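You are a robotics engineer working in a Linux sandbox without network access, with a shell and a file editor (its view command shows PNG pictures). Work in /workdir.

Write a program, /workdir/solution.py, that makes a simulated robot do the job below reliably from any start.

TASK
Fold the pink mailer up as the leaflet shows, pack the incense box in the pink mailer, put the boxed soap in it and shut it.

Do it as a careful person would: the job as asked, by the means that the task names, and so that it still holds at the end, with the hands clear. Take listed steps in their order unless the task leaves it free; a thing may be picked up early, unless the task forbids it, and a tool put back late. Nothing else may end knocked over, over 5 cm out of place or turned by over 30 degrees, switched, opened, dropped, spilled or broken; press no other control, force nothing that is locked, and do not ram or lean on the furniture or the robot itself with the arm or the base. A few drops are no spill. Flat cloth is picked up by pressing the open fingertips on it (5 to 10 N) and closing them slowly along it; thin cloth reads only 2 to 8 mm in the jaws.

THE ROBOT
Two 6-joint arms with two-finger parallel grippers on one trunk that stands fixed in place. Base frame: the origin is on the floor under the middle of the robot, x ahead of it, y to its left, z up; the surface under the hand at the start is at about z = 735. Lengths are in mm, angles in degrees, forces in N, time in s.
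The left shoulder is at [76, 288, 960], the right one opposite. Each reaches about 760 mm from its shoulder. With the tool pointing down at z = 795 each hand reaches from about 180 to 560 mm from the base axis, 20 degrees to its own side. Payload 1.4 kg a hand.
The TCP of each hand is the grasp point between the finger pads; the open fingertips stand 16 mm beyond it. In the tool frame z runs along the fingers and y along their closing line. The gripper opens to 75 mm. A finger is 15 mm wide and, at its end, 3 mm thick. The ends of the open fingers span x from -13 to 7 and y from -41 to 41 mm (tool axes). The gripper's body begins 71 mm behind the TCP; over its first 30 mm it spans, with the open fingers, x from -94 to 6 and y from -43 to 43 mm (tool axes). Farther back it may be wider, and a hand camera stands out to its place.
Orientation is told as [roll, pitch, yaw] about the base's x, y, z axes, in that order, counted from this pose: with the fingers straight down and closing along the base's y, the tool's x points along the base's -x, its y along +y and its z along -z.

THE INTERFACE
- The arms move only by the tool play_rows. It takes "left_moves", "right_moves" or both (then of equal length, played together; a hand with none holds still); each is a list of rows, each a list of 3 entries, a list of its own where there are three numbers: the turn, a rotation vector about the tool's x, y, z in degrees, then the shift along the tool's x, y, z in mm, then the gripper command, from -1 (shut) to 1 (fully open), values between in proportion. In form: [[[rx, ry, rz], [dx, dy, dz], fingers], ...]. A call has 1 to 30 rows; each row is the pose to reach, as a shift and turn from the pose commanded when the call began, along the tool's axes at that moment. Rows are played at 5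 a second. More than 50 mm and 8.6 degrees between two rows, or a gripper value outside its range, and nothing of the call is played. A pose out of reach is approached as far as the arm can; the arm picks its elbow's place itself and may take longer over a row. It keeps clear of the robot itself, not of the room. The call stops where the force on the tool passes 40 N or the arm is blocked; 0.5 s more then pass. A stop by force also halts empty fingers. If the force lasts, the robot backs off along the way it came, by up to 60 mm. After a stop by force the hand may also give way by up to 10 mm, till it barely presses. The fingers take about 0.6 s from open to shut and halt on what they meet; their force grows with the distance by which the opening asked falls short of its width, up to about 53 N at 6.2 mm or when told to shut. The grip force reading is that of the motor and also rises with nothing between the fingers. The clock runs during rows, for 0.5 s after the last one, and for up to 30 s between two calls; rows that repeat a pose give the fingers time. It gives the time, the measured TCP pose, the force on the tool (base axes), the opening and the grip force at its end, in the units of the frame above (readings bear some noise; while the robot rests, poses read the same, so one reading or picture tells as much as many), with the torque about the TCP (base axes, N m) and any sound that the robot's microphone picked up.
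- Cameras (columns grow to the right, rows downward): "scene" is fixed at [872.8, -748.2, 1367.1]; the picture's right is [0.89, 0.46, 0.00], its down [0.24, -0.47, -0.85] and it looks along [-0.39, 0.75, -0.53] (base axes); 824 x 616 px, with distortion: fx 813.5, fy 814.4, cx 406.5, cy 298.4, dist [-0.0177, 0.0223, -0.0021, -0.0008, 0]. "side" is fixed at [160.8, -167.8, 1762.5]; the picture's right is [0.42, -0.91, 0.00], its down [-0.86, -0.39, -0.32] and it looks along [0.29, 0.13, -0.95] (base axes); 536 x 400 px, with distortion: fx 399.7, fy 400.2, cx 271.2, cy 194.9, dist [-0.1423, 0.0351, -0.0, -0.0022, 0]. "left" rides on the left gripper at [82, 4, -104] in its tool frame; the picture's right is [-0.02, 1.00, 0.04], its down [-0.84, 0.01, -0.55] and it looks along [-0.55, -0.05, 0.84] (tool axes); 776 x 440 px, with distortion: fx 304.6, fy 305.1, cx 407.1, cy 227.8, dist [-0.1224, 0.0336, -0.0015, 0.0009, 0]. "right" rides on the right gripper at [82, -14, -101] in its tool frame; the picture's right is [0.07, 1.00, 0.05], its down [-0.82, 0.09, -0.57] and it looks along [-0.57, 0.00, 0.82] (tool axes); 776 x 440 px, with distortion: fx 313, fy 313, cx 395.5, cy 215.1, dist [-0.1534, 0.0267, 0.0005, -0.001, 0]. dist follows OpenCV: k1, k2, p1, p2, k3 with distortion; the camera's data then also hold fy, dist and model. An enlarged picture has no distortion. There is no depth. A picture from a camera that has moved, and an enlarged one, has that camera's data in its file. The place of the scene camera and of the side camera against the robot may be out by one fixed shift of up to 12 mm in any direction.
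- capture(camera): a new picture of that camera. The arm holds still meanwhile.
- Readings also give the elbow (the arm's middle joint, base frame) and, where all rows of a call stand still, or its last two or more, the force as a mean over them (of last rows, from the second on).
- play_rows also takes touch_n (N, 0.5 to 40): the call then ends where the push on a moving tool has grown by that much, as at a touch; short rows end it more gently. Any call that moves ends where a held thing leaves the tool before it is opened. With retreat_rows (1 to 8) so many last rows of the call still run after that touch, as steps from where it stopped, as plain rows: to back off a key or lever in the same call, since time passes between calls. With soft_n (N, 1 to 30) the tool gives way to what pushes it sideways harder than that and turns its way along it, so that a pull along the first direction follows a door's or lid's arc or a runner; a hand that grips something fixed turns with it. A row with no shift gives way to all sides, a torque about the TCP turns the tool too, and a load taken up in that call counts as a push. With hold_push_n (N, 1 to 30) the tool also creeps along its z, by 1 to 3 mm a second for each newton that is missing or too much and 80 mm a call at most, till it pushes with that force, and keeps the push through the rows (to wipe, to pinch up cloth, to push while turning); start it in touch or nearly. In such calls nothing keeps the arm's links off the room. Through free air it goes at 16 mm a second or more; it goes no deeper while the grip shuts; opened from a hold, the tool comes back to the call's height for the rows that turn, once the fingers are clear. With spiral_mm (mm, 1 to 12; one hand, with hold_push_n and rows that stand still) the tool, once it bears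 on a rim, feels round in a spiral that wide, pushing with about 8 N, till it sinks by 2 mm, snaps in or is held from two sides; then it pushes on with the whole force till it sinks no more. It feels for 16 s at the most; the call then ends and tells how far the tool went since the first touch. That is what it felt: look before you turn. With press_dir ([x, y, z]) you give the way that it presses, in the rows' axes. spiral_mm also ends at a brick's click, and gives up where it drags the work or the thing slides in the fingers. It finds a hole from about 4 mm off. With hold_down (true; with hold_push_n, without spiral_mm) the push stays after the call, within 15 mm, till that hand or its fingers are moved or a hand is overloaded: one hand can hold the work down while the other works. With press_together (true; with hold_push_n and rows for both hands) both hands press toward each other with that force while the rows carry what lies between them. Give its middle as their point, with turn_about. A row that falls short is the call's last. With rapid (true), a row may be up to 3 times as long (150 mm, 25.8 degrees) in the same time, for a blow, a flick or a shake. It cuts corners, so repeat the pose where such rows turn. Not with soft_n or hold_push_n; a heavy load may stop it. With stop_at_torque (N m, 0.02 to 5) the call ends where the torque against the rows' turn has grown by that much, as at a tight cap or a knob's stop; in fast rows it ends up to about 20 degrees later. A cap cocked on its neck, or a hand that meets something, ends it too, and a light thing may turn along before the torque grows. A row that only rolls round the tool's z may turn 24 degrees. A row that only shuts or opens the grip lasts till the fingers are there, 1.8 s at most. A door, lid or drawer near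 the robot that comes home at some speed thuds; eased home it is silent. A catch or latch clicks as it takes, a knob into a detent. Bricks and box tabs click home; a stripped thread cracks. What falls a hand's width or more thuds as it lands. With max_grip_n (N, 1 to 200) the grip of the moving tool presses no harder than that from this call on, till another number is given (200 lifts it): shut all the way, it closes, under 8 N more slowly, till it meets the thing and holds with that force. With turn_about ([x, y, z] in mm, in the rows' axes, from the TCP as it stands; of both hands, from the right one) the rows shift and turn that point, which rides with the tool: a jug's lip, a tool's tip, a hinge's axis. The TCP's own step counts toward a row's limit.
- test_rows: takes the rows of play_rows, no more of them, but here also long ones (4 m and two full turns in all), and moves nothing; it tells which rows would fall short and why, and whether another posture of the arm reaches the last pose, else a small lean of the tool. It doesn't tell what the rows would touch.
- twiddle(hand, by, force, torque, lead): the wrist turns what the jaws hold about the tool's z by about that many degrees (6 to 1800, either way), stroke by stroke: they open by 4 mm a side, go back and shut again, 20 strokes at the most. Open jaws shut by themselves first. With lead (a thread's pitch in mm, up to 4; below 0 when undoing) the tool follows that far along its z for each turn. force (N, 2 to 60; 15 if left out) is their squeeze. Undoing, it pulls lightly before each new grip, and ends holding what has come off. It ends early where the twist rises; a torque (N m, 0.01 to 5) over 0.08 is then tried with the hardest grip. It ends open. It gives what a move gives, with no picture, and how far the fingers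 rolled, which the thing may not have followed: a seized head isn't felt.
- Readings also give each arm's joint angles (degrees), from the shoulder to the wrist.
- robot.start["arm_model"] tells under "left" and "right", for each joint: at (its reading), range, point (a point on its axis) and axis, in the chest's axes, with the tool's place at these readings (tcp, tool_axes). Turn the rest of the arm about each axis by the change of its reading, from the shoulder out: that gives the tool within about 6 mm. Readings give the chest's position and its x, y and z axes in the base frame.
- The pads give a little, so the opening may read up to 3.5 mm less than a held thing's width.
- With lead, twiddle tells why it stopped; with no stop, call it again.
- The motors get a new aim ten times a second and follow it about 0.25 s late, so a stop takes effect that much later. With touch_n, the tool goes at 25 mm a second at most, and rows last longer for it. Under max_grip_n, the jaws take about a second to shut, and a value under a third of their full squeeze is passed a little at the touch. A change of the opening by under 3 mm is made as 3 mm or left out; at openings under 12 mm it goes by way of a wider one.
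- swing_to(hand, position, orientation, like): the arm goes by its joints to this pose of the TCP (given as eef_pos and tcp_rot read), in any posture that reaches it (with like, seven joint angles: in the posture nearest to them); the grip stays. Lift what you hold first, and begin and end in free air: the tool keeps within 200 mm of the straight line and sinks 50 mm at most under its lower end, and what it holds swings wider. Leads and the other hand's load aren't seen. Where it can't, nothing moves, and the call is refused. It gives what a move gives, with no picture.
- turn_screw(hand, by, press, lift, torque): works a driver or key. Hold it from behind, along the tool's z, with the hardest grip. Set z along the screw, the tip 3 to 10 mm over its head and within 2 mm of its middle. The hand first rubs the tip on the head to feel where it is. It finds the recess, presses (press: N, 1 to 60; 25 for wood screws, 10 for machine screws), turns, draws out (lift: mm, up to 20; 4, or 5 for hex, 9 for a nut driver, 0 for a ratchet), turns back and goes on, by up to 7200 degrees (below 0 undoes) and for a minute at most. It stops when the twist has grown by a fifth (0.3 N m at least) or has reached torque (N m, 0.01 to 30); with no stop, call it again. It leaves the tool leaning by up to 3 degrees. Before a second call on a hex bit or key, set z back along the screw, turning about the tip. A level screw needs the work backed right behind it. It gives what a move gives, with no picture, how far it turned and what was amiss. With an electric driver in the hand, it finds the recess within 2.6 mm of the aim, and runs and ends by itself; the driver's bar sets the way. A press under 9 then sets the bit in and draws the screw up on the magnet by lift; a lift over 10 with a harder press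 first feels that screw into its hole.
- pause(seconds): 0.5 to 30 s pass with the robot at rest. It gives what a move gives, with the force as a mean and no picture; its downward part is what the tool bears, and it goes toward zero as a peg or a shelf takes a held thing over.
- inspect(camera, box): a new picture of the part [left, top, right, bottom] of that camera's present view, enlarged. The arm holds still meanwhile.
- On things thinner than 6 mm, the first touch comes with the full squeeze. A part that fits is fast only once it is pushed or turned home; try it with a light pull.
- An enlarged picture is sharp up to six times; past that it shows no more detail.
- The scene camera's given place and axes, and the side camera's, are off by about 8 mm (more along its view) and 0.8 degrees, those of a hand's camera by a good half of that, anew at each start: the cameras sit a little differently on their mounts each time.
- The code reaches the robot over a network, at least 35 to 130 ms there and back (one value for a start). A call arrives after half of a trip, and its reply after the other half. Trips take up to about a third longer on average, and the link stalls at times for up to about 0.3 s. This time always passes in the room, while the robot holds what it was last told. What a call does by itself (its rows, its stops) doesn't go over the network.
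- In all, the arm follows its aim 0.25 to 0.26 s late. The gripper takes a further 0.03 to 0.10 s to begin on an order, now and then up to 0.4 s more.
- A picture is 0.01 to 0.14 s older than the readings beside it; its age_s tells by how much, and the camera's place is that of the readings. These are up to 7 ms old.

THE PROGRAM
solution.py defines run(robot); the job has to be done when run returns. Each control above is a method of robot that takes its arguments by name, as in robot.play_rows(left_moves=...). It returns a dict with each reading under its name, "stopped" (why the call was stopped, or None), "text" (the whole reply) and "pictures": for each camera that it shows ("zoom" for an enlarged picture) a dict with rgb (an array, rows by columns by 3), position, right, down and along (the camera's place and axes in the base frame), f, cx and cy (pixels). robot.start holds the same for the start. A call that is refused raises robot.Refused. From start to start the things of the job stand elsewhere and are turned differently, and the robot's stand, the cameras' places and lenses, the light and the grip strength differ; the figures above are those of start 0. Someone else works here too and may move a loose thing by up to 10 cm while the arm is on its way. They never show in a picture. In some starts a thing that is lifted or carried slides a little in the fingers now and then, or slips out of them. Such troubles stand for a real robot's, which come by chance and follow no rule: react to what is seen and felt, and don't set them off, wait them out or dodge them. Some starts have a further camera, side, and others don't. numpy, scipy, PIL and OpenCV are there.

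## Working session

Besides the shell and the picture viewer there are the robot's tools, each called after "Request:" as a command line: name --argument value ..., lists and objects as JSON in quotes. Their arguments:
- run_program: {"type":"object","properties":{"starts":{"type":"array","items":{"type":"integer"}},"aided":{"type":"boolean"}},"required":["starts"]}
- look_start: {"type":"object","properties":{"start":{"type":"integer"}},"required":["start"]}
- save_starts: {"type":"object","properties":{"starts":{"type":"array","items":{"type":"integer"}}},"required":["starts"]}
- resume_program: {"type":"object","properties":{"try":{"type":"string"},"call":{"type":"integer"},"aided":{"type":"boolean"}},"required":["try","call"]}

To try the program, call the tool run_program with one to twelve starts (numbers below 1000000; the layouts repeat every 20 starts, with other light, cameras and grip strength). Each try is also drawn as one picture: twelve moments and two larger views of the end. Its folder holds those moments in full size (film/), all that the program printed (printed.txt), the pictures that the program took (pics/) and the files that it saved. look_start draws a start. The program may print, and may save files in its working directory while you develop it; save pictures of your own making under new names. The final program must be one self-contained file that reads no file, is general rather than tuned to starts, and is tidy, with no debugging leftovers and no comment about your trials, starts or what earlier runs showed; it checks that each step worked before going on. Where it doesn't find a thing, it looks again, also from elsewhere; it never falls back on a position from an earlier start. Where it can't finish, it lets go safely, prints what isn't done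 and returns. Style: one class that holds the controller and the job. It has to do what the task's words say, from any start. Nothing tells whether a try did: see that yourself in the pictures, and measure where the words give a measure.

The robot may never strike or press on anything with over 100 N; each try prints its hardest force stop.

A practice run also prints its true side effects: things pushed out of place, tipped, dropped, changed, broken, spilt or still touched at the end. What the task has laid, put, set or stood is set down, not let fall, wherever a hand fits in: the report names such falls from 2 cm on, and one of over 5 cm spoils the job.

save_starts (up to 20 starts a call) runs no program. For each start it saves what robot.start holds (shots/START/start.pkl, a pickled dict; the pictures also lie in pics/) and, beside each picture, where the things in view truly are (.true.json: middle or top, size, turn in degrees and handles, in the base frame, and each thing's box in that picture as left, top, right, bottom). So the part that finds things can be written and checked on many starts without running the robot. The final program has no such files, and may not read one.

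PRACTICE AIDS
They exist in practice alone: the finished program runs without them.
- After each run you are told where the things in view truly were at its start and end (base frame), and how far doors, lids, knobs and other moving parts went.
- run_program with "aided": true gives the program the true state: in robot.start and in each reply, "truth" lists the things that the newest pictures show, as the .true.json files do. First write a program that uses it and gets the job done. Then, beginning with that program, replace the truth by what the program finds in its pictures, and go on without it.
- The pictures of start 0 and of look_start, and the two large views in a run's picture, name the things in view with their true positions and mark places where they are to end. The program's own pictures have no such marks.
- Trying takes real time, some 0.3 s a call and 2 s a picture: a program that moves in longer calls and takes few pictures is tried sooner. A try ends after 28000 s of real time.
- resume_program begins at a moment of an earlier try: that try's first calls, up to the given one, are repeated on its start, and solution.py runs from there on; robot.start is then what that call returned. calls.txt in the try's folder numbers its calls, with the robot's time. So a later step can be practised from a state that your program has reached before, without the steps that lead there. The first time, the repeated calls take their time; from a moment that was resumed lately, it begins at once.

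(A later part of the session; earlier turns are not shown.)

```bash
cd /workdir; cat dev/p4_job.py
```

```text
    # ------------------------------------------------------------ stops on the mailer

    def at(self, hand, place, yaw=0.0, lean=(0, 0), opening=0.0, push=(0, 0, 0), finger=0):
        """A stop in the mailer's frame, given for the right hand and mirrored for the left.

        At yaw 0 the gripper's nose points to the lid. With finger, place is that of one finger's end.
        """
        s = SIDE[hand]
        pose = hand_pose(np.multiply(place, (s, 1, 1)), 90 + s * yaw, (s * lean[0], lean[1]))
        offset = s * finger * opening / 2
        return stop(self.mailer @ pose @ frame((0, -offset, 0)), opening,
                    self.mailer[:3, :3] @ np.multiply(push, (s, 1, 1)), offset)

    def on_panel(self, hand, name, folds, place, yaw=0.0, lean=(0, 0), opening=0.0, push=(0, 0, 0), finger=0):
        """Like at(), with place and push given on the flat blank and carried along by the folds."""
        pose = panel_pose(sided("right", name), {sided("right", crease): angle for crease, angle in folds.items()})
        return self.at(hand, carry(pose, place), yaw, lean, opening, pose[:3, :3] @ push, finger)

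    def lag(self, hand):
        """How far the hand stands from its goal, in the mailer's axes as at() takes them."""
        return (self.where(hand) - self.arms[hand].goal)[:3, 3] @ self.mailer[:3, :3] * (SIDE[hand], 1, 1)

    def rise(self, hand, height=110.0):
        """Lets go of any push and lifts the hand straight up to a height."""
        goal = self.arms[hand].goal
        self.go(hand, [stop(goal), stop(frame((0, 0, max(0, height - goal[2, 3]))) @ goal)], 25)

    def approach(self, hand, point, height=110.0, within=1.5):
        """Goes over a stop at a safe height, sets the jaws there, and comes down to it."""
        above = stop(frame((0, 0, max(0, height - point.pose[2, 3]))) @ point.pose, point.opening)
        self.go(hand, above, 35, 200)
        self.go(hand, above)
        self.go(hand, point)
        self.settle(hand, within=within)

    def stand_by(self, hand):
        self.rise(hand)
        self.go(hand, self.at(hand, (230, -30, 125), 30), 35)

    def hold(self, hand, u, v, yaw=0.0, lean=(25, 0), force=24.0):
        """Presses the mailer down on the table."""
        def spot(z, push=0.0):
            return self.at(hand, (u, v, z), yaw, lean, 0, (0, 0, -push))

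        self.rise(hand)
        self.go(hand, [spot(110), spot(12)])
        self.go(hand, [spot(CARD), spot(0, force)], 6)

    # ------------------------------------------------------------ folding

    def look(self, *cameras, **loose):
        """Updates the mailer's place, and the folds that are loose by so many degrees, from new pictures."""
        views = [new_view(self.capture(camera), self.camera_pose(camera)) for camera in cameras]
        state = dict(self.folds, x=self.mailer[0, 3], y=self.mailer[1, 3], yaw=heading(self.mailer))
        state, agreeing = fit_mailer(views, state, dict(loose, x=10, y=10, yaw=5))
        self.note("look", agreeing, {k: round(float(state[k]), 1) for k in ("x", "y", "yaw", *loose)})
        self.mailer = on_table(*(state.pop(key) for key in ("x", "y", "yaw")))
        self.folds = state

    def fork(self, hand, name, heel, out, opening=OPENING, roll=0):
        """Bends a panel up: one finger presses at heel, behind its crease, the other lifts its edge.

        out is the direction to the edge. A flat panel is held by the fingertip's very end, so its stroke is short.
        """
        yaw, inner = (0, 1) if out[0] else (90, out[1])
        force, grip, angle = (25, 15, 24) if self.folds.get(name, 0) < 3 else (19, 8.5, 41)

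        def tip(z, lean, share=0.0, width=None):
            push = share * force * np.r_[np.multiply(out, -0.2 if width else 0), -1]
            point = self.at(hand, (*heel, z), yaw, np.multiply(out, -lean) + (0, roll), width or opening, push, inner)
            point.opening -= 14 if width else 0
            return point

        self.go(hand, [tip(110, -4.5), tip(13, -4.5)])
        self.settle(hand, within=1.0)
        self.go(hand, [tip(4, -4.5), tip(1, -4.5, 1)], 4)
        self.go(hand, [tip(1, -4.5, 1, opening - 5)] * 5, 4, grip)
        width = self.width(hand)
        self.tell("squeezed")
        self.go(hand, [tip(1, 0, 1, width), tip(1, 20, 1, width), tip(1, angle, cos(angle), width)], 3)
        self.tell("forked")
        self.robot.pause(seconds=3)
        self.go(hand, [tip(1, angle, 0.7)] * 3 + [tip(40, 22), tip(110, 0)])
        self.tell("let go")

    def loosen(self, hand, name, least, heel, out, opening=OPENING, roll=0):
        """Forks a panel till it stays up by the least angle."""
        for _ in range(7):
            self.rise(hand)
            self.go(hand, self.at(hand, (*heel, 110), 0 if out[0] else 90, (0, roll), opening))
            self.look(hand, **{"floor": 15, "back": 15, name: 20})
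            if self.folds[name] > least:
                return
            try:
                self.fork(hand, name, heel, out, opening, roll)
            except Interrupted:
                self.go(hand, stop(self.arms[hand].goal, opening))

    def at_front(self, hand, v, z, opening, force=0.0, lean=(0, 0)):
        """A stop astride the front wall, told by the end of the inner finger."""
        return self.at(hand, (30, v, z), 90, lean, opening, (0, 0, -force), -1)

    def take_front(self, hand, lean=(0, 0)):
        """Closes the hand on the front wall, which sets the wall upright."""
        low = self.folds["front"] < 50
        opening, force = (74, 17) if low else (55, 0)
        self.approach(hand, self.at_front(hand, -53, 18, opening, 0, lean), 82, 1.0)
        if low:
            self.go(hand, [self.at_front(hand, -53, 7, opening), self.at_front(hand, -53, 4, opening, force)], 4)
        for width in (50, 30, 14):
            self.go(hand, self.at_front(hand, -55, 4 if low else 10, width, force, lean), 2.5, 20)
        self.go(hand, [self.at_front(hand, -57, 9, 0, 0, lean)] * 3, 4, 20)
        self.folds["front"] = 90
        self.tell("pinched")

    def leave_front(self, hand, lean=(0, 0)):
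        self.go(hand, [self.at_front(hand, -50, z, 36, 0, lean) for z in (11, 11, 11, 82)])
        self.folds["front"] = 78

    def slide_mailer(self, hand, goal):
        """With the front wall in the hand, slides the mailer to a new place."""
        step, begin = difference(goal, self.mailer), self.mailer
        way = []
        for t in np.linspace(0, 1, 9)[1:]:
            self.mailer = nudged(begin, t * step)
            way.append(self.at_front(hand, -57, 8, 0))
        self.go(hand, way, 10)
        self.settle(hand, within=2)

    def crease_front(self, hand):
        self.go(hand, [self.at_front(hand, -58 + lean / 12, 4, 0, 6, (28 * (lean > 20), lean)) for lean in (0, 20, 45, 56)], 5)
        self.tell("creased")
        self.robot.pause(seconds=4)
        self.go(hand, [self.at_front(hand, -56, 6, 0, 4, (0, 20)), self.at_front(hand, -57, 8, 0)], 6)

    def raise_back(self, begin, end):
        def tip(angle, push=0.0, out=0.0):
            depth, gap = (np.interp(angle, (5, 30, 90, 140), span) for span in ((9, 18, 28, 35), (14, 18, 7, 5)))
            point = self.on_panel("right", "tuck", {"back": angle, "lid": 11 * push}, (77.6 - depth + out, 256, -gap),
                                  np.interp(angle, (60, 140), (20, 80)), (np.interp(angle, (60, 140), (55, 40)), np.interp(angle, (30, 100), (-8, 14))), 0,
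                                  (-0.5 * push * (angle < 80), 0, push))
            point.pose[2, 3] = max(point.pose[2, 3], 5)
            return point

        self.go("right", [self.at("right", (170, 130, 150), 20, (45, -10)), tip(begin + 8, out=70), tip(begin, out=30)])
        self.settle("right", within=2)
        self.go("right", tip(begin), 8)
        for a in np.linspace(begin, end, 7)[1:]:
            self.go("right", tip(a, min(1.1, (a - begin) / 20)), 10)
            self.tell("a%d" % a)
        self.robot.pause(seconds=4)
        self.go("right", [tip(a) for a in np.linspace(end, 0.45 * end, 6)[1:]], 15)
        self.folds["back"] = 0.54 * end
        self.go("right", tip(0.45 * end, out=110))

    def fold_ear(self, hand, wall, begin=0):
        """Folds an ear far inwards, so that it springs back to about square; a loose wall leans with it."""
        upright = self.folds[wall]
        leaning = (upright, 90, 88, 76) if upright < 85 else [upright] * 4

        def tip(angle, push=0.0, gap=3.0):
            folds = {wall: np.interp(angle, (0, 30, 90, 140), leaning), wall + " ear": angle}
            v, yaw, lean = (86, -90, np.interp(angle, (30, 100), (0, -17))) if wall == "back" else (-86, -80, 0)
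            return self.on_panel(hand, wall + " ear", folds, (132, v, -gap), yaw, (38, lean), 0, (0, 0, push))

        def beside(point, out, up):
            return stop(frame(self.mailer[:3, :3] @ (SIDE[hand] * out, 0, up)) @ point.pose, 0)

        self.go(hand, [beside(tip(begin, gap=22), 45, 70), beside(tip(begin, gap=22), 25, 5), tip(begin, gap=18)])
        self.settle(hand, within=2)
        for a in (0, 30, 60, 90, 115, 135, 148):
            if a >= begin:
                self.go(hand, tip(a, 1.4), 7)
                self.tell("a%d" % a)
        self.robot.pause(seconds=4)
        self.tell("over")
        self.go(hand, [tip(a) for a in (115, 90, 65)], 12)
        self.folds[f"{hand} {wall} ear"] = 85
        self.go(hand, beside(tip(65), 65, 70))
        self.tell("ear")

    def at_side(self, hand, z, opening, force=0.0, tilt=0.0, v=9.0):
        """A stop astride the ears or the side wall, with the mailer tilted about that side's foot."""
        point = self.at(hand, (90 + opening / 15, v, z), 0, (0, -36), opening, (0, 0, -force))
        point.pose = about(carry(self.mailer, (SIDE[hand] * 93, 0, 0)), SIDE[hand] * tilt * self.mailer[:3, 1]) @ point.pose
        return point

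    def square_walls(self, hand):
        """Sets the back and the front upright; the other hand keeps them so by pinching both its ears."""
        def tip(angle, u=116.0, push=0.0):
            folds = {"back": angle, "lid": self.folds["lid"] + 2}
            return self.on_panel(hand, "wing", folds, (u, 180, -6), -90, (50, 0), 0, (0, 0, push))

        other = OTHER[hand]
        self.approach(other, self.at_side(other, 16, 44))
        self.go(other, self.at_side(other, 6, 22, 6), 4)
        self.look(hand, front=15, back=15, lid=5)
        behind = self.folds["back"] - 10
        self.go(hand, [tip(behind, 175), tip(behind)], 20)
        self.go(hand, [tip(80, push=0.3), tip(86, push=0.3)], 6)
        self.settle(hand, within=1.0)
        self.tell("pushed")
        self.go(other, [self.at_side(other, 9, 0)] * 5, 4, 25)
        self.go(other, [self.at_side(other, 6, 0, 10)] * 2, 4, 6)
        self.snap("clamped", ("scene", hand))
        self.go(hand, [tip(75), tip(75, 175)])
        self.folds["back"] = 88
        self.stand_by(hand)
        self.take_front(hand, (36, -2))
        self.go(other, [self.at_side(other, 6, 0, 10)] * 3, 4, 30)
        self.leave_front(hand, (36, -2))
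        self.folds["front"] = 88
        self.stand_by(hand)
        self.snap("square", ("scene", hand))

    def astride(self, hand, down, lean, outside):
        """A stop with one finger behind the outer wall and one on the inner wall, which slopes down by an angle."""
        u, z = 87 - 45 * cos(down) - 1.5 * sin(down), 70 - 45 * sin(down) + 1.5 * cos(down)
        return self.at(hand, (u, 25, z), 0, (lean, -47), (outside - u) / cos(lean), (0, 0, -2.5 * cos(down) - 1), 1)

    def under_side(self, hand, outer, top, inner, push=0.0, lean=50.0, opening=0.0, out=0.0):
        """A stop with the back of the inner finger under the end of the side's three panels."""
        slant = max(0, 99 - lean - outer - top - inner)
        return self.on_panel(hand, "inner", dict(outer=outer, top=top, inner=inner),
                             (224.5 - 16 * cos(slant) + out, np.interp(outer, (30, 85), (-20, 25)), -16 * sin(slant)), 0,
                             (lean, np.interp(outer, (0, 85), (-10, -47))), opening,
                             (-1.2 * push * sin(slant), 0, push), 1)

    def lift_side(self, hand):
        other = OTHER[hand]
        self.approach(hand, self.under_side(hand, 3, 3, 3, out=32))
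        self.go(other, self.at_side(other, 9, 0, 0, 7), 3)
        self.tell("tilted")
        self.go(hand, self.under_side(hand, 3, 3, 3, out=-2), 5)
        self.go(other, self.at_side(other, 7, 0, 8, -1), 3)
        self.tell("down")
        for way in [(18, 9, 8, 1.2), (40, 6, 6, 1), (65, 6, 6, 1), (89, 7, 7, 1, 45)]:
            self.go(hand, self.under_side(hand, *way), 7)
            self.tell(str(way[:3]))

    def lock_side(self, hand):
        def deep(u, z, opening, force=0.0):
            return self.at(hand, (u, 25, z), 0, (0, -47), opening, (0, 0, -force))

        for way in [(91, 20, 16, 2, 40, 64), (91, 46, 15, 2, 32, 66)]:
            self.go(hand, self.under_side(hand, *way), 7)
            self.tell(str(way[:3]))
        for way in [(0, 26, 99), (15, 22, 96), (35, 18, 95), (55, 10, 95)]:
            self.go(hand, self.astride(hand, *way), 4, 10)
            self.tell("d%d" % way[0])
        self.go(hand, deep(78, 16, 38), 3)
        self.settle(hand, within=3)
        self.tell("low")
        self.clicks = 0
        self.go(hand, [deep(*way) for way in [(81, 17, 28), (85, 18, 19), (89, 18, 10), (90, 18, 0)] for _ in range(3)], 3, 30)
        self.tell("squeezed")
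        for force in (0, 12, 22):
            self.go(hand, [deep(88, 15, opening, force) for opening in (0, 12, 12, 12, 0, 0)], 3)
            self.tell("eased")
            if self.clicks >= 2:
                break
        self.folds.update({f"{hand} {name}": 90 for name in ("outer", "top", "inner", "front ear", "back ear")})
        self.go(hand, [deep(89, 18, 30)] * 2)
        self.tell("opened")
```

```bash
cd /workdir; cat dev/p2_vision.py; cat dev/harness.py dev/e.py dev/build.py dev/show.py dev/lib.py dev/d.sh
```

```text
# ---------------------------------------------------------------- pictures

def told_pose(picture):
    """The camera's pose in the base frame, as the picture tells it."""
    u, _, v = np.linalg.svd(np.array([picture["right"], picture["down"], picture["along"]]).T)
    return frame(picture["position"], u @ v)


def project(picture, camera, points):
    """Pixels of points; what is behind or far beside the camera lands outside the picture."""
    local = (np.asarray(points, float) - camera[:3, 3]) @ camera[:3, :3]
    depth = np.maximum(local[..., 2], 1e-3)
    x, y = local[..., 0] / depth, local[..., 1] / depth
    k1, k2, p1, p2, k3 = picture.get("dist", np.zeros(5))
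    r = np.minimum(x * x + y * y, 4.0)
    x, y = np.clip(x, -9, 9), np.clip(y, -9, 9)
    x, y = x * k + 2 * p1 * x * y + p2 * (r + 2 * x * x), y * k + p1 * (r + 2 * y * y) + 2 * p2 * x * y
    return np.stack([picture["f"] * x + picture["cx"], picture.get("fy", picture["f"]) * y + picture["cy"]], -1)


def in_view(picture, pixels, margin=3):
    height, width = picture["rgb"].shape[:2]
    return np.all((pixels > margin) & (pixels < [width - 1 - margin, height - 1 - margin]), -1)


def sample(image, pixels):
    """Image values on a two-dimensional array of pixels."""
    return cv2.remap(image, pixels.astype(np.float32), None, cv2.INTER_LINEAR, borderMode=cv2.BORDER_REPLICATE)


def smoothed(picture, blur=0.6):
    return cv2.GaussianBlur(picture["rgb"].astype(np.float32), (0, 0), blur)


PINK = np.array([0.35, -1.0, 0.65], np.float32)


def plan_view(picture, camera, height, cell):
    """The picture laid on a level plane: its colours, where it is seen, and the plane's points."""
    x, y = np.meshgrid(np.arange(80, 860, cell), np.arange(-620, 620, cell), indexing="ij")
    points = np.stack([x, y, np.full(x.shape, height)], -1)
    pixels = project(picture, camera, points)
    return sample(smoothed(picture, 0.8), pixels), in_view(picture, pixels), points


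def search_blank(picture, camera, cell=4.0):
    """The best place of the flat blank's outline in a picture: a score and a pose."""
    colours, seen, points = plan_view(picture, camera, CARD, cell)
    pink = cv2.GaussianBlur(np.log(colours + 12) @ PINK, (0, 0), 1.0)
    slope = np.stack(np.gradient(pink), -1)
    slope *= seen[..., None] / (np.linalg.norm(slope, axis=-1, keepdims=True) + 0.012)
    spectrum = np.fft.rfft2(cv2.GaussianBlur(slope, (0, 0), 1.0), axes=(0, 1))
    outline, normals = edge_points(BLANK_EDGES)
    best = (-1.0, None)
    for yaw in range(-180, 180, 3):
        axes = turn((0, 0, yaw))
        cells = np.round(outline @ axes.T / cell).astype(int)
        stencil = np.zeros_like(slope)
        np.add.at(stencil, (cells[:, 0], cells[:, 1]), -(normals @ axes.T)[:, :2] / len(outline))
        match = np.fft.irfft2((spectrum * np.fft.rfft2(stencil, axes=(0, 1)).conj()).sum(-1), pink.shape)
        if match.max() > best[0]:
            x, y, _ = points.reshape(-1, 3)[match.argmax()]
            best = (match.max(), on_table(x, y, yaw))
    return best


def across_edges(picture, camera, points, normals, tangents):
    """Pixels of edge points and the outward direction across each edge in the picture."""
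    pixels = project(picture, camera, points)
    across = (project(picture, camera, points + tangents) - pixels)[:, ::-1] * [1, -1]
    across /= np.linalg.norm(across, axis=1, keepdims=True) + 1e-9
    outward = np.sum(across * (project(picture, camera, points + normals) - pixels), 1)
    return pixels, across * np.sign(outward)[:, None]


def peaks(strength, steps):
    """For each row, the place and height of its highest inner peak (height 0 if it has none)."""
    k = np.argmax(strength[:, 4:-4], 1) + 4
    before, top, after = (strength[np.arange(len(k)), k + d] for d in (-1, 0, 1))
    place = steps[k] + 0.5 * np.clip(0.5 * (before - after) / (before - 2 * top + after - 1e-9), -1, 1)
    return place, top * ((top >= before) & (top >= after))


def fit_flat_blank(picture, camera, reaches=(40, 40, 25, 15, 8, 5, 3, 3)):
    """Refines a camera's pose in the flat blank's frame; also counts the edge points that agree."""
    colours = smoothed(picture)
    pink, light = colours @ PINK, colours.sum(2)
    for reach in reaches:
        points, normals = edge_points(BLANK_EDGES + (SLOT_EDGES if reach < 5 else []))
        pixels, across = across_edges(picture, camera, points, normals, np.cross((0, 0, 1), normals))
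        steps = np.arange(-reach - 2, reach + 2.1, 0.5)
        profile = sample(pink, pixels[:, None] + across[:, None] * steps[:, None])
        place, height = peaks(-2 * gaussian_filter1d(profile, 1.5, axis=1, order=1), steps)
        found = pixels + across * place[:, None]
        inside, outside = sample(light, np.array([found - 2 * across, found + 6 * across]))
        good = in_view(picture, pixels) & (height > 0.007 * inside) & (outside > 0.65 * inside)
        if good.sum() < 40:
            return camera, 0

        def misses(step):
            return np.sum((project(picture, nudged(camera, step), points[good]) - found[good]) * across[good], 1)

        step = solve(misses, np.zeros(6), [20, 20, 20, 5, 5, 5], reach / 6, rounds=2)
        agreeing = int(np.sum(np.abs(misses(step)) < 0.7))
        camera = nudged(camera, step)
    return camera, agreeing


def panel_poses(state):
    """Every panel's pose in the table frame; the state holds x, y, yaw and the folds."""
    poses = {None: on_table(state["x"], state["y"], state["yaw"])}
    for name, panel in PANELS.items():
        poses[name] = poses[panel.parent] @ about(panel.point, panel.axis * state.get(name, 0))
    return poses


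def silhouette(view, poses):
    mask = np.zeros(view.pink.shape, np.uint8)
    for name, panel in PANELS.items():
        pixels = project(view.picture, view.camera, carry(poses[name], panel.rim[0] - (0, 0, CARD / 2)))
        cv2.fillPoly(mask, [np.round(8 * pixels).astype(np.int32)], 1, shift=3)
    return mask


def new_view(picture, camera):
    colours = smoothed(picture, 0.8)
    return SimpleNamespace(picture=picture, camera=camera, pink=np.log(colours + 12) @ PINK, light=colours.sum(2))


def outline_matches(view, poses, reach):
    """Points of the mailer's outline, by panel, with the edges that the picture shows near them."""
    faces = {name: panel.rim[0] * (1, 1, carry(inverse(poses[name]), view.camera[:3, 3])[2] > 0)
             for name, panel in PANELS.items()}
    points = np.concatenate([carry(poses[name], face) for name, face in faces.items()])
    normals, tangents = (np.concatenate([panel.rim[1] @ (poses[name][:3, :3] @ turn((0, 0, angle))).T
                                         for name, panel in PANELS.items()]) for angle in (0, 90))
    pixels, across = across_edges(view.picture, view.camera, points, normals, tangents)
    covered = sample(silhouette(view, poses), np.array([pixels + k * across for k in (-3, 4, 7)]))
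    expected = in_view(view.picture, pixels) & np.all(covered.T == (1, 0, 0), 1)
    steps = np.arange(-reach - 2, reach + 2.1, 0.5)
    profile = sample(view.pink, pixels[:, None] + across[:, None] * steps[:, None])
    place, height = peaks(-2 * gaussian_filter1d(profile, 1.5, axis=1, order=1), steps)
    found = pixels + across * place[:, None]
    inside, outside = sample(view.light, np.array([found - 2 * across, found + 7 * across]))
    good = expected & (height > 0.018) & (outside > 0.6 * inside)
    return SimpleNamespace(view=view, faces=faces, good=good, found=found[good], across=across[good])


def fit_mailer(views, state, spread, reaches=(25, 15, 8, 5, 3)):
    """Refines those values of the state that spread names; also counts the outline points that agree."""
    centre = np.array([state.get(name, 0.0) for name in spread], float)
    values = centre

    def poses_at(x):
        return panel_poses({**state, **dict(zip(spread, x))})

    def misses(x):
        poses, result = poses_at(x), []
        for match in matches:
            points = np.concatenate([carry(poses[name], face) for name, face in match.faces.items()])[match.good]
            result.append(np.sum((project(match.view.picture, match.view.camera, points) - match.found) * match.across, 1))
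        return np.concatenate(result)

    for reach in reaches:
        matches = [outline_matches(view, poses_at(values), reach) for view in views]
        values = solve(misses, values, np.array(list(spread.values())) / 4, max(1, reach / 5), 2, centre)
    return {**state, **dict(zip(spread, values))}, int(np.sum(np.abs(misses(values)) < 1.5))


APEXES = np.array([[3.0, -38.8, 15.0], [3.0, 38.8, 15.0]])


def find_apex(light, guess):
    """The pixel of a dark fingertip's end near a guess, or None."""
    zoom, half = 4, 32
    patch = cv2.resize(cv2.getRectSubPix(light, (2 * half, 2 * half), tuple(map(float, guess))),
                       None, fx=zoom, fy=zoom, interpolation=cv2.INTER_CUBIC)
    dark, level = np.percentile(patch[-8 * zoom:], 6), np.percentile(patch, 60)
    for _ in range(2):
        _, labels = cv2.connectedComponents((patch < (dark + level) / 2).astype(np.uint8))
        foot = labels[-1][labels[-1] > 0]
        if not len(foot):
            return None
        rows, columns = np.nonzero(labels == np.bincount(foot).argmax())
        top, middle = rows.min(), columns[rows < rows.min() + 3 * zoom].mean()
        if top < 4 * zoom:
            return None
        level = patch[top - 3 * zoom, int(middle)]
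    return guess + np.array([middle + 0.5, top]) / zoom - half




import pickle, base64, zlib, time, traceback
np.set_printoptions(precision=1, suppress=True, linewidth=220)
SHORT = {'front wall':'F','back wall':'B','lid':'lid','tuck flap':'tuck'}
for _s in ('left','right'):
    for _a,_b in (('front ear','fe'),('back ear','be'),('outer wall','o'),('wall top','t'),('inner wall','i'),('lid wing','w')): SHORT[_s+' '+_a]=_s[0].upper()+_b
class Proxy:
    def __init__(s, robot, n=0):
        s._r=robot; s.n=n; s.last={}; s.start=robot.start; s.Refused=robot.Refused; s.truth={}; s.fresh=set(); s.log=open('log.txt','w'); s.eat(robot.start)
    def eat(s,r):
        s.fresh=set()
        for t in r.get('truth',[]) or []: s.truth[t['name']]=t; s.fresh.add(t['name'])
    def __getattr__(s,name):
        f=getattr(s._r,name)
        def call(**kw):
            r=f(**kw); s.n+=1; s.eat(r)
            extra={k:v for k,v in r.items() if k not in('text','t','truth','pictures','taken','stops so far') and not k.startswith('stopped in') and not k.startswith(('left_','right_','chest','left joints allow','right joints allow')) and v is not None}
            if extra and name!='inspect': print('  !',s.n,name,str(extra)[:130],file=s.log,flush=True)
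            return r
        return call
class Dev(Packer):
    snaps=True; nsnap=0
    def note(s,*a):
        print(*[round(float(v),2) if isinstance(v,(float,np.floating)) else v for v in a],file=s.robot.log,flush=True)
    def mark(s,name):
        d={k:v for k,v in s.__dict__.items() if k!='robot'}
        d['lenses']={k:dict(v,rgb=np.zeros_like(v['rgb'])) for k,v in s.lenses.items()}
        d['reading']={k:v for k,v in s.reading.items() if k!='pictures'}
        pickle.dump((s.robot.n,d,s.robot.truth),open(f'ck_{name}.pkl','wb')); s.note('== mark',name,'call',s.robot.n,'t',s.reading['t'])
    def fixz(s):
        s.levelling[2]+=1.4; s.folds={}
        for k in s.fixed: s.fixed[k]=frame((0,0,1.4))@s.fixed[k]
        for a in s.arms.values(): a.goal=frame((0,0,1.4))@a.goal
    def need(s,name,low):
        if not hasattr(s,'dry'):
            s.capture('scene')
            if s.robot.truth['pink mailer '+name]['now']<low: s.snap('fail!'); raise RuntimeError(name)
    def true_mailer(s):
        m=s.robot.truth['pink mailer']; return on_table(m['centre'][0],m['centre'][1],m['yaw'])
    def tell(s,label=''):
        T=s.robot.truth; o=[]
        if 'pink mailer' in T:
            m=T['pink mailer']; x='%s y%d t%d'%([int(v) for v in m['centre']],m['yaw'],m['tilt'])+('' if 'pink mailer' in s.robot.fresh else '?')
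            if x!=s.robot.last.get('m'): o.append(x); s.robot.last['m']=x
            for a,b in SHORT.items():
                n='pink mailer '+a
                if n in T and abs(T[n]['now']-(0 if label.endswith('!') else s.robot.last.get(b,0)))>=1:
                    o.append('%s:%.0f%s'%(b,T[n]['now'],'' if n in s.robot.fresh else '?')); s.robot.last[b]=T[n]['now']
        for h in HANDS:
            w=s.where(h)
            if (w[2,3]<185 or abs(w[1,3])<300) and np.abs(np.r_[w[:3,3],s.width(h)]-s.robot.last.get(h,0)).max()>1:
                s.robot.last[h]=np.r_[w[:3,3],s.width(h)]
                B=inverse(s.mailer); f=lambda v,p=0:','.join('%.*f'%(p,x) for x in v)
                o.append('| %s %s e %s F %s w%.1f g%.0f'%(h[0].upper(),f(carry(B,w[:3,3]),1),f(B[:3,:3]@(w-s.arms[h].goal)[:3,3],1),f(B[:3,:3]@s.reading[h+'_force']),s.reading[h+'_grip_width'],s.reading[h+'_gripper_force']))
        s.note(label,*o)
    def snap(s,label,cams=('scene',),at=None,r=None):
        if s.snaps:
            pts=np.array([[u,v,z] for u in(-190,190) for v in(-110,170) for z in(0,150)]) if at is None else np.array(at)+r*np.r_[np.eye(3),-np.eye(3)]
            for c in cams:
                if c in HANDS: p=s.capture(c); pose=s.camera_pose(c)
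                elif c in s.fixed: p,pose=s.zoom(c,carry(s.mailer,pts))
                else: continue
                s.nsnap+=1; n='s%03d_%s_%s'%(s.nsnap,label.replace(' ','_'),c)
                cv2.imwrite(n+'.png',p['rgb'][:,:,::-1])
                pickle.dump(dict(pic={k:v for k,v in p.items() if k!='rgb'},pose=pose,mailer=s.mailer,hands={h:(s.where(h),s.reading[h+'_grip_width']) for h in HANDS},truth={k:s.robot.truth[k] for k in s.robot.fresh}),open(n+'.pkl','wb'))
        s.tell(label)
def run(robot):
    t0=time.time()
    if STATE:
        n,d,tr=pickle.loads(zlib.decompress(base64.b64decode(STATE)))
        s=Dev.__new__(Dev); s.__dict__.update(d); s.robot=Proxy(robot,n); s.robot.truth={**tr,**s.robot.truth}; s.nsnap=0
    else: s=Dev(Proxy(robot))
    try: experiment(s)
    except RuntimeError as e: s.note('FAILED',e)
    except Exception: s.note(traceback.format_exc()[-500:]); print('EXC')
    s.note('real time',int(time.time()-t0),'calls',s.robot.n)
def experiment(s):
    s.clicks=0; s.go('right',s.at_side('right',11,30),6); s.settle('right',within=2); s.go('right',[s.at_side('right',9,0)]*5,4,30)
    s.go('left',[s.at_side('left',12,36)]*3); s.stand_by('left'); s.look('left',front=5,back=5,lid=5); s.snap('one',('scene','left')); s.mark('one')
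    s.lift_side('left'); s.need('left outer wall',80); s.mark('up')
    s.lock_side('left'); s.go('right',[s.at_side('right',12,30)]*3); s.stand_by('left'); s.stand_by('right'); s.look('left','right',front=5,back=5,lid=5); s.snap('two!',('scene','left','right')); s.mark('locked')
import sys,glob,pickle,base64,zlib
d='/workdir/dev/'
src=''.join(open(f).read() for f in sorted(glob.glob(d+'p[0-9]*.py')))+open(d+'harness.py').read()+open(d+sys.argv[1]).read()
st=''
if len(sys.argv)>2:
    f=glob.glob(f'/workdir/runs/{sys.argv[2]}*/ck_{sys.argv[3]}.pkl')[0];b=open(f,'rb').read();st=base64.b64encode(zlib.compress(b)).decode()
    print('resume',f.split('/')[3],'call',pickle.loads(b)[0])
src+=f'\nSTATE={st!r}\n'
compile(src,'solution.py','exec');open('/workdir/solution.py','w').write(src)
# show.py [run-prefix] [cols] [width] [filter]: prints log of newest run and tiles its snaps into /tmp/a.jpg
import sys,glob,cv2,numpy as np,os,re
a=sys.argv[1:]+[None]*4
run=sorted(glob.glob('/workdir/runs/'+(a[0] if a[0] and a[0]!='-' else '')+'*'))[-1];cols=int(a[1] or 3);w=int(a[2] or 520);h=w*3//4
print(run)
if not a[3] and os.path.exists(run+'/log.txt'): print(open(run+'/log.txt').read()[-7000:])
ims=[]
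cv2.imwrite('/tmp/a.jpg',np.zeros((8,8,3),np.uint8))
for f in sorted(glob.glob(run+'/s[0-9]*.png')):
    if a[3] and not re.search(a[3],os.path.basename(f)): continue
    im=cv2.imread(f)
    if im.shape[1]/im.shape[0]>1.5: m=(im.shape[1]-im.shape[0]*4//3)//2;im=im[:,m:-m]
    im=cv2.resize(im,(w,h),interpolation=cv2.INTER_AREA);im=(255*np.clip(im/np.percentile(im,99.5),0,1)**.75).astype(np.uint8)
    cv2.putText(im,os.path.basename(f)[1:-4],(4,16),0,.5,(0,255,255),1,cv2.LINE_AA);ims.append(im)
if ims:
    cols=min(cols,len(ims))
    while len(ims)%cols: ims.append(ims[0]*0)
    cv2.imwrite('/tmp/a.jpg',np.vstack([np.hstack(ims[i:i+cols]) for i in range(0,len(ims),cols)]))
import glob,pickle
exec(''.join(open(f).read() for f in sorted(glob.glob('/workdir/dev/p[0-9]*.py'))));exec(open('/workdir/dev/shapes.py').read())
np.set_printoptions(precision=1,suppress=True,linewidth=200)
def load(run,name):
    n,d,tr=pickle.load(open(glob.glob(f'/workdir/runs/{run}*/ck_{name}.pkl')[0],'rb'));s=Packer.__new__(Packer);s.__dict__.update(d);s.note=print;return s
def _pc(p):
    g=np.stack(np.meshgrid(np.arange(-228,228,4.),np.arange(-122,294,4.)),-1).reshape(-1,2);o=p.outline[:,:2].astype(np.float32)
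    g=g[np.all((g>=o.min(0))&(g<=o.max(0)),1)];g=[q for q in g if cv2.pointPolygonTest(o,tuple(q),False)>=0]
    for a,b in zip(o,np.roll(o,1,0)): g+=list(np.linspace(a,b,int(np.linalg.norm(a-b)/3)+2))
    return np.c_[np.array(g),np.full(len(g),1.5)]
PC={k:_pc(p) for k,p in PANELS.items()}
def check(s,folds,lim=25,**pts):
    qs={h:s.arms[h].angles for h in HANDS};ws={h:s.arms[h].opening for h in HANDS};o=[]
    for h,p in pts.items():
        qs[h]=s.angles_for(h,p.pose,qs[h])[0];ws[h]=p.opening;m=np.linalg.norm(difference(p.pose,s.true_chain(h,qs[h])[0]))
        o.append('%s q%s%s'%(h[0].upper(),qs[h].round().astype(int),' MISS %.0f'%m if m>1 else ''))
        A=arm_cloud(s,h,qs[h],ws[h],True);T=cKDTree(A)
        if A[:,2].min()<lim:o.append('table %.0f %s'%(A[:,2].min(),NAMES[A[:,2].argmin()]))
        for k,v in PC.items():
            d,j=T.query(carry(s.mailer@panel_pose(k,folds),v),distance_upper_bound=lim);i=d.argmin()
            if d[i]<lim:o.append('%s %.0f %s'%(k,d[i],NAMES[j[i]]))
    c=clearance(s,qs,ws)
    if len(pts)>1 and c[0]<45:o.append('ARMS %.0f %s'%c[:2])
    if c[2]<55:o.append('SHELF %.0f'%c[2])
    return ' | '.join(o)
python3 dev/dry.py $1 $2| sed -E 's/[LR]~(front|(left|right) (front|back) ear) [0-9]+ f. @[0-9/]+( \| )?//g' | grep -v ':: $' | cut -c1-230
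```

```bash
cd /workdir; cat dev/dry.py dev/shapes.py; ls; ls -d 05* runs/05* tries/05* 2>/dev/null
```

```text
import sys,os,inspect as insp
os.chdir('/tmp');src=open('/workdir/solution.py').read();exec(compile(src,'/workdir/solution.py','exec'));exec(open('/workdir/dev/shapes.py').read())
n,d,tr=pickle.loads(zlib.decompress(base64.b64decode(STATE)))
LIM=float(sys.argv[1]) if len(sys.argv)>1 else 22
CL=float(sys.argv[2]) if len(sys.argv)>2 else 10
def _pc(p):
    g=np.stack(np.meshgrid(np.arange(-228,228,4.),np.arange(-122,294,4.)),-1).reshape(-1,2);o=p.outline[:,:2].astype(np.float32)
    g=g[np.all((g>=o.min(0))&(g<=o.max(0)),1)];g=[q for q in g if cv2.pointPolygonTest(o,tuple(q),False)>=0]
    for a,b in zip(o,np.roll(o,1,0)): g+=list(np.linspace(a,b,int(np.linalg.norm(a-b)/3)+2))
    return np.c_[np.array(g),np.full(len(g),1.5)]
PC={k:_pc(p) for k,p in PANELS.items()};PN=np.concatenate([[k]*len(v) for k,v in PC.items()])
class Dry(Dev):
    dry=True;rows=0;calls=0
    def note(s,*a):pass
    def tell(s,*a):pass
    def mark(s,*a):pass
    def snap(s,*a,**k):pass
    def settle(s,*a,**k):pass
    def capture(s,*a,**k):pass
    def width(s,h):return s.arms[h].opening+12
    def look(s,*a,**k):
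        for n in k: s.folds.setdefault(n,0)
    def fork(s,h,n,*a):
        Packer.fork(s,h,n,*a);s.folds[n]=7 if s.folds.get(n,0)<3 else 21
    def on_panel(s,hand,name,folds,*a,**k):
        r=Packer.on_panel(s,hand,name,folds,*a,**k);r.folds={(f if f in PANELS else hand+' '+f):v for f,v in folds.items()};r.touch=name;return r
    def command_for(s,h,pt):
        r=Packer.command_for(s,h,pt);a=s.arms[h]
        s.tr[h].append((a.aim,a.angles,a.opening,difference(pt.pose,s.true_chain(h,a.angles)[0])));return r
    def read_angles(s,h): return s.arms[h].angles
    def move(s,speed=30.,grip=None,**ways):
        ways={h:w if isinstance(w,list) else [w] for h,w in ways.items()};s.W={};s.calls+=1;K=max(map(len,ways.values()))
        s.f1=dict(s.folds,**s.held)
        for k in range(K):
            leg={h:w[min(k,len(w)-1)] for h,w in ways.items()};s.f0=s.f1;s.held={};s.k='%d/%d'%(k,K);s.touch=getattr(s,'lt','#');s.lt='#'
            for p in leg.values():
                if hasattr(p,'folds'): s.held=p.folds;s.touch=s.lt=p.touch
            s.f1=dict(s.folds,**s.held);Packer.move(s,speed,**leg)
        o=['%s %.0f %s'%(k,*v) for k,v in s.W.items()]
        if o:
            fr=[f for f in insp.stack()[1:] if f.function!='go' and 'solution' in f.filename]
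            print('<'.join('%s:%d'%(f.function,f.lineno) for f in fr[:2]),'::',' | '.join(o))
        return True
    def worst(s,k,v,lim,t):
        if v<lim and v<s.W.get(k,(1e9,))[0]: s.W[k]=(v,t+' @'+s.k)
    def play(s,cmds,*a,**kw):
        N=max(map(len,s.tr.values()));s.rows+=N
        for i in range(N):
            T={h:s.tr[h][i] if s.tr[h] else (s.arms[h].aim,s.arms[h].angles,s.arms[h].opening,np.zeros(6)) for h in HANDS}
            for k in (0,1):
                c=clearance(s,{h:T[h][k] for h in HANDS},{h:T[h][2] for h in HANDS});s.worst('shelf',c[2],48,'');s.worst('arms',c[0],LIM,c[1])
            t=(i+1)/N;f={k:s.f0.get(k,0)*(1-t)+t*v for k,v in s.f1.items()}
            C=np.concatenate([carry(s.mailer@panel_pose(k,f),v) for k,v in PC.items()]);up=C[:,2]>6
            for h in HANDS:
                s.worst('ik '+h,-np.linalg.norm(T[h][3]),-3,str(T[h][1].round()))
                A=arm_cloud(s,h,T[h][1],T[h][2],True);near=np.char.startswith(NAMES,'f')&(NAMES!='fore')&(np.concatenate(list(CLOUDS.values()))[:,2]>-32)
                s.worst('table '+h,A[~near,2].min(),CL,NAMES[~near][A[~near,2].argmin()])
                for m,c in ((~near,up),(near,up&~np.char.endswith(PN,s.touch))):
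                    if c.any():
                        dd,j=cKDTree(C[c],balanced_tree=False).query(A[m],distance_upper_bound=CL);k=dd.argmin()
                        if dd[k]<CL: s.worst(h[0].upper()+'~'+PN[c][j[k]],dd[k],CL,NAMES[m][k])
        s.tr={h:[] for h in HANDS}
        return True
if os.path.exists('/workdir/dev/dry_extra.py'): exec(open('/workdir/dev/dry_extra.py').read())
s=Dry.__new__(Dry);s.folds={};s.held={};s.__dict__.update(d);s.robot=SimpleNamespace(truth=tr,fresh=set(tr),n=0,pause=lambda **k:s.reading);s.tr={h:[] for h in HANDS}
experiment(s);print('dry: rows',s.rows,'calls',s.calls)
from scipy.spatial import ConvexHull,cKDTree
def _box(x,y,z): return np.array([[a,b,c] for a in x for b in y for c in z],float)
def _cyl(a,b,r):
    a=np.array(a,float);b=np.array(b,float);d=(b-a)/np.linalg.norm(b-a);u=np.cross(d,[.3,.5,.81]);u/=np.linalg.norm(u);v=np.cross(d,u)
    return np.array([e+r*(u*np.cos(t)+v*np.sin(t)) for e in(a,b) for t in np.arange(10)*np.pi/5])
SECT=[(0,-6.5,2.3),(-29,-32,7),(-54,-55,18),(-69,-94,24),(-84,-94,24)]
def finger_hulls(s): return [np.r_[_box((a[1],6.3),(0,s*a[2]),(a[0],)),_box((b[1],6.3),(0,s*b[2]),(b[0],))] for a,b in zip(SECT,SECT[1:])]
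BODY=[_box((-94,6),(-43,43),(-85,-104)),_cyl((-44,0,-104),(-44,0,-205),30),_box((-95,-73),(-15,15),(-104,-125))]
def cloud(hulls,gap=6):
    P=[]
    for h in hulls:
        for tri in h[ConvexHull(h).simplices]:
            n=int(max(np.linalg.norm(tri-np.roll(tri,1,0),axis=1))/gap)+1
            P+=[(i*tri[0]+j*tri[1]+(n-i-j)*tri[2])/n for i in range(n+1) for j in range(n+1-i)]
    P=np.array(P);_,k=np.unique(np.round(P/gap*1.3),axis=0,return_index=True);return P[k]
CAM=[_box((-15,80),(-4,4),(-130,-140)),_box((74,102),(-14,14),(-120,-150))]
WRIST=[_cyl((36,0,0),(97,0,0),30),_box((-30,90),(-20,20),(25,48)),_cyl((0,-36,74),(0,36,74),33)]
FORE=[_box((20,225),(-20,20),(0,50))]
PARTS={'f+':finger_hulls(1),'f-':finger_hulls(-1),'body':BODY,'cam':CAM,'wrist':WRIST,'fore':FORE}
CLOUDS={k:cloud(v,12 if k=='fore' else 7) for k,v in PARTS.items()}
def part_poses(s,h,q,w,true=False):
    T,d,p=chain(s.arms[h].model,q);tip=T@FINGER_END
    c=p[5]+d[5]*((p[4]-p[5])@d[5]);x=(p[4]-c)/np.linalg.norm(p[4]-c);z=p[3]-c;z-=x*(z@x);z/=np.linalg.norm(z)
    f=(p[3]-p[2])/np.linalg.norm(p[3]-p[2]);y=np.cross(z,x)
    P={'f+':tip@frame((0,w/2,0)),'f-':tip@frame((0,-w/2,0)),'body':tip,'cam':tip,'wrist':frame(c,np.array([x,y,z]).T),'fore':frame(p[2],np.array([f,y,np.cross(f,y)]).T)}
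    G=s.true_chain(h,q)[0]@inverse(tip) if true else frame((0,0,225))
    return {k:G@v for k,v in P.items()}
NAMES=np.concatenate([[k]*len(v) for k,v in CLOUDS.items()])
def arm_cloud(s,h,q,w,true=False): return np.concatenate([carry(P,CLOUDS[k]) for k,P in part_poses(s,h,q,w,true).items()])
def clearance(s,qs,ws):
    A,B=[arm_cloud(s,h,qs[h],ws[h]) for h in HANDS]
    d,i=cKDTree(B,balanced_tree=False).query(A,distance_upper_bound=45);k=d.argmin()
    sh=min(np.hypot(np.maximum(C[:,0]-150,0),np.maximum(abs(C[:,2]-130)-30,0)).min() for C in (A,B))
    return (d[k],NAMES[k]+'/'+NAMES[i[k]],sh) if d[k]<45 else (45,'',sh)
dev
pics
runs
shots
solution.py
start0
runs/050_start14
runs/051_start14
runs/052_start14
```

```bash
cd /workdir; python3 dev/show.py 052 3 520 two; tail -5 runs/052*/log.txt
```

```text
/workdir/runs/052_start14
opened Li:96 | L -92.0,22.7,14.9 e -3.0,-2.3,-3.1 F 1,0,1 w29.6 g0
look 294 {'x': 433.3, 'y': 5.0, 'yaw': -90.4, 'front': 77.5, 'back': 99.3, 'lid': 3.3}
two! F:89? B:89? lid:6 Lfe:90 Lbe:90 Lo:90 Lt:83 Li:96 Rfe:90? Rbe:90 Ro:90 Rt:85 Ri:94 Rw:-1 | L -234.9,-59.7,122.8 e -6.5,-12.7,-2.2 F -0,-2,-0 w0.0 g9 | R 234.7,-52.6,124.0 e 3.1,-1.9,-1.0 F 1,-2,-1 w0.0 g0
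== mark locked call 452 t 692.2
real time 132 calls 452
```

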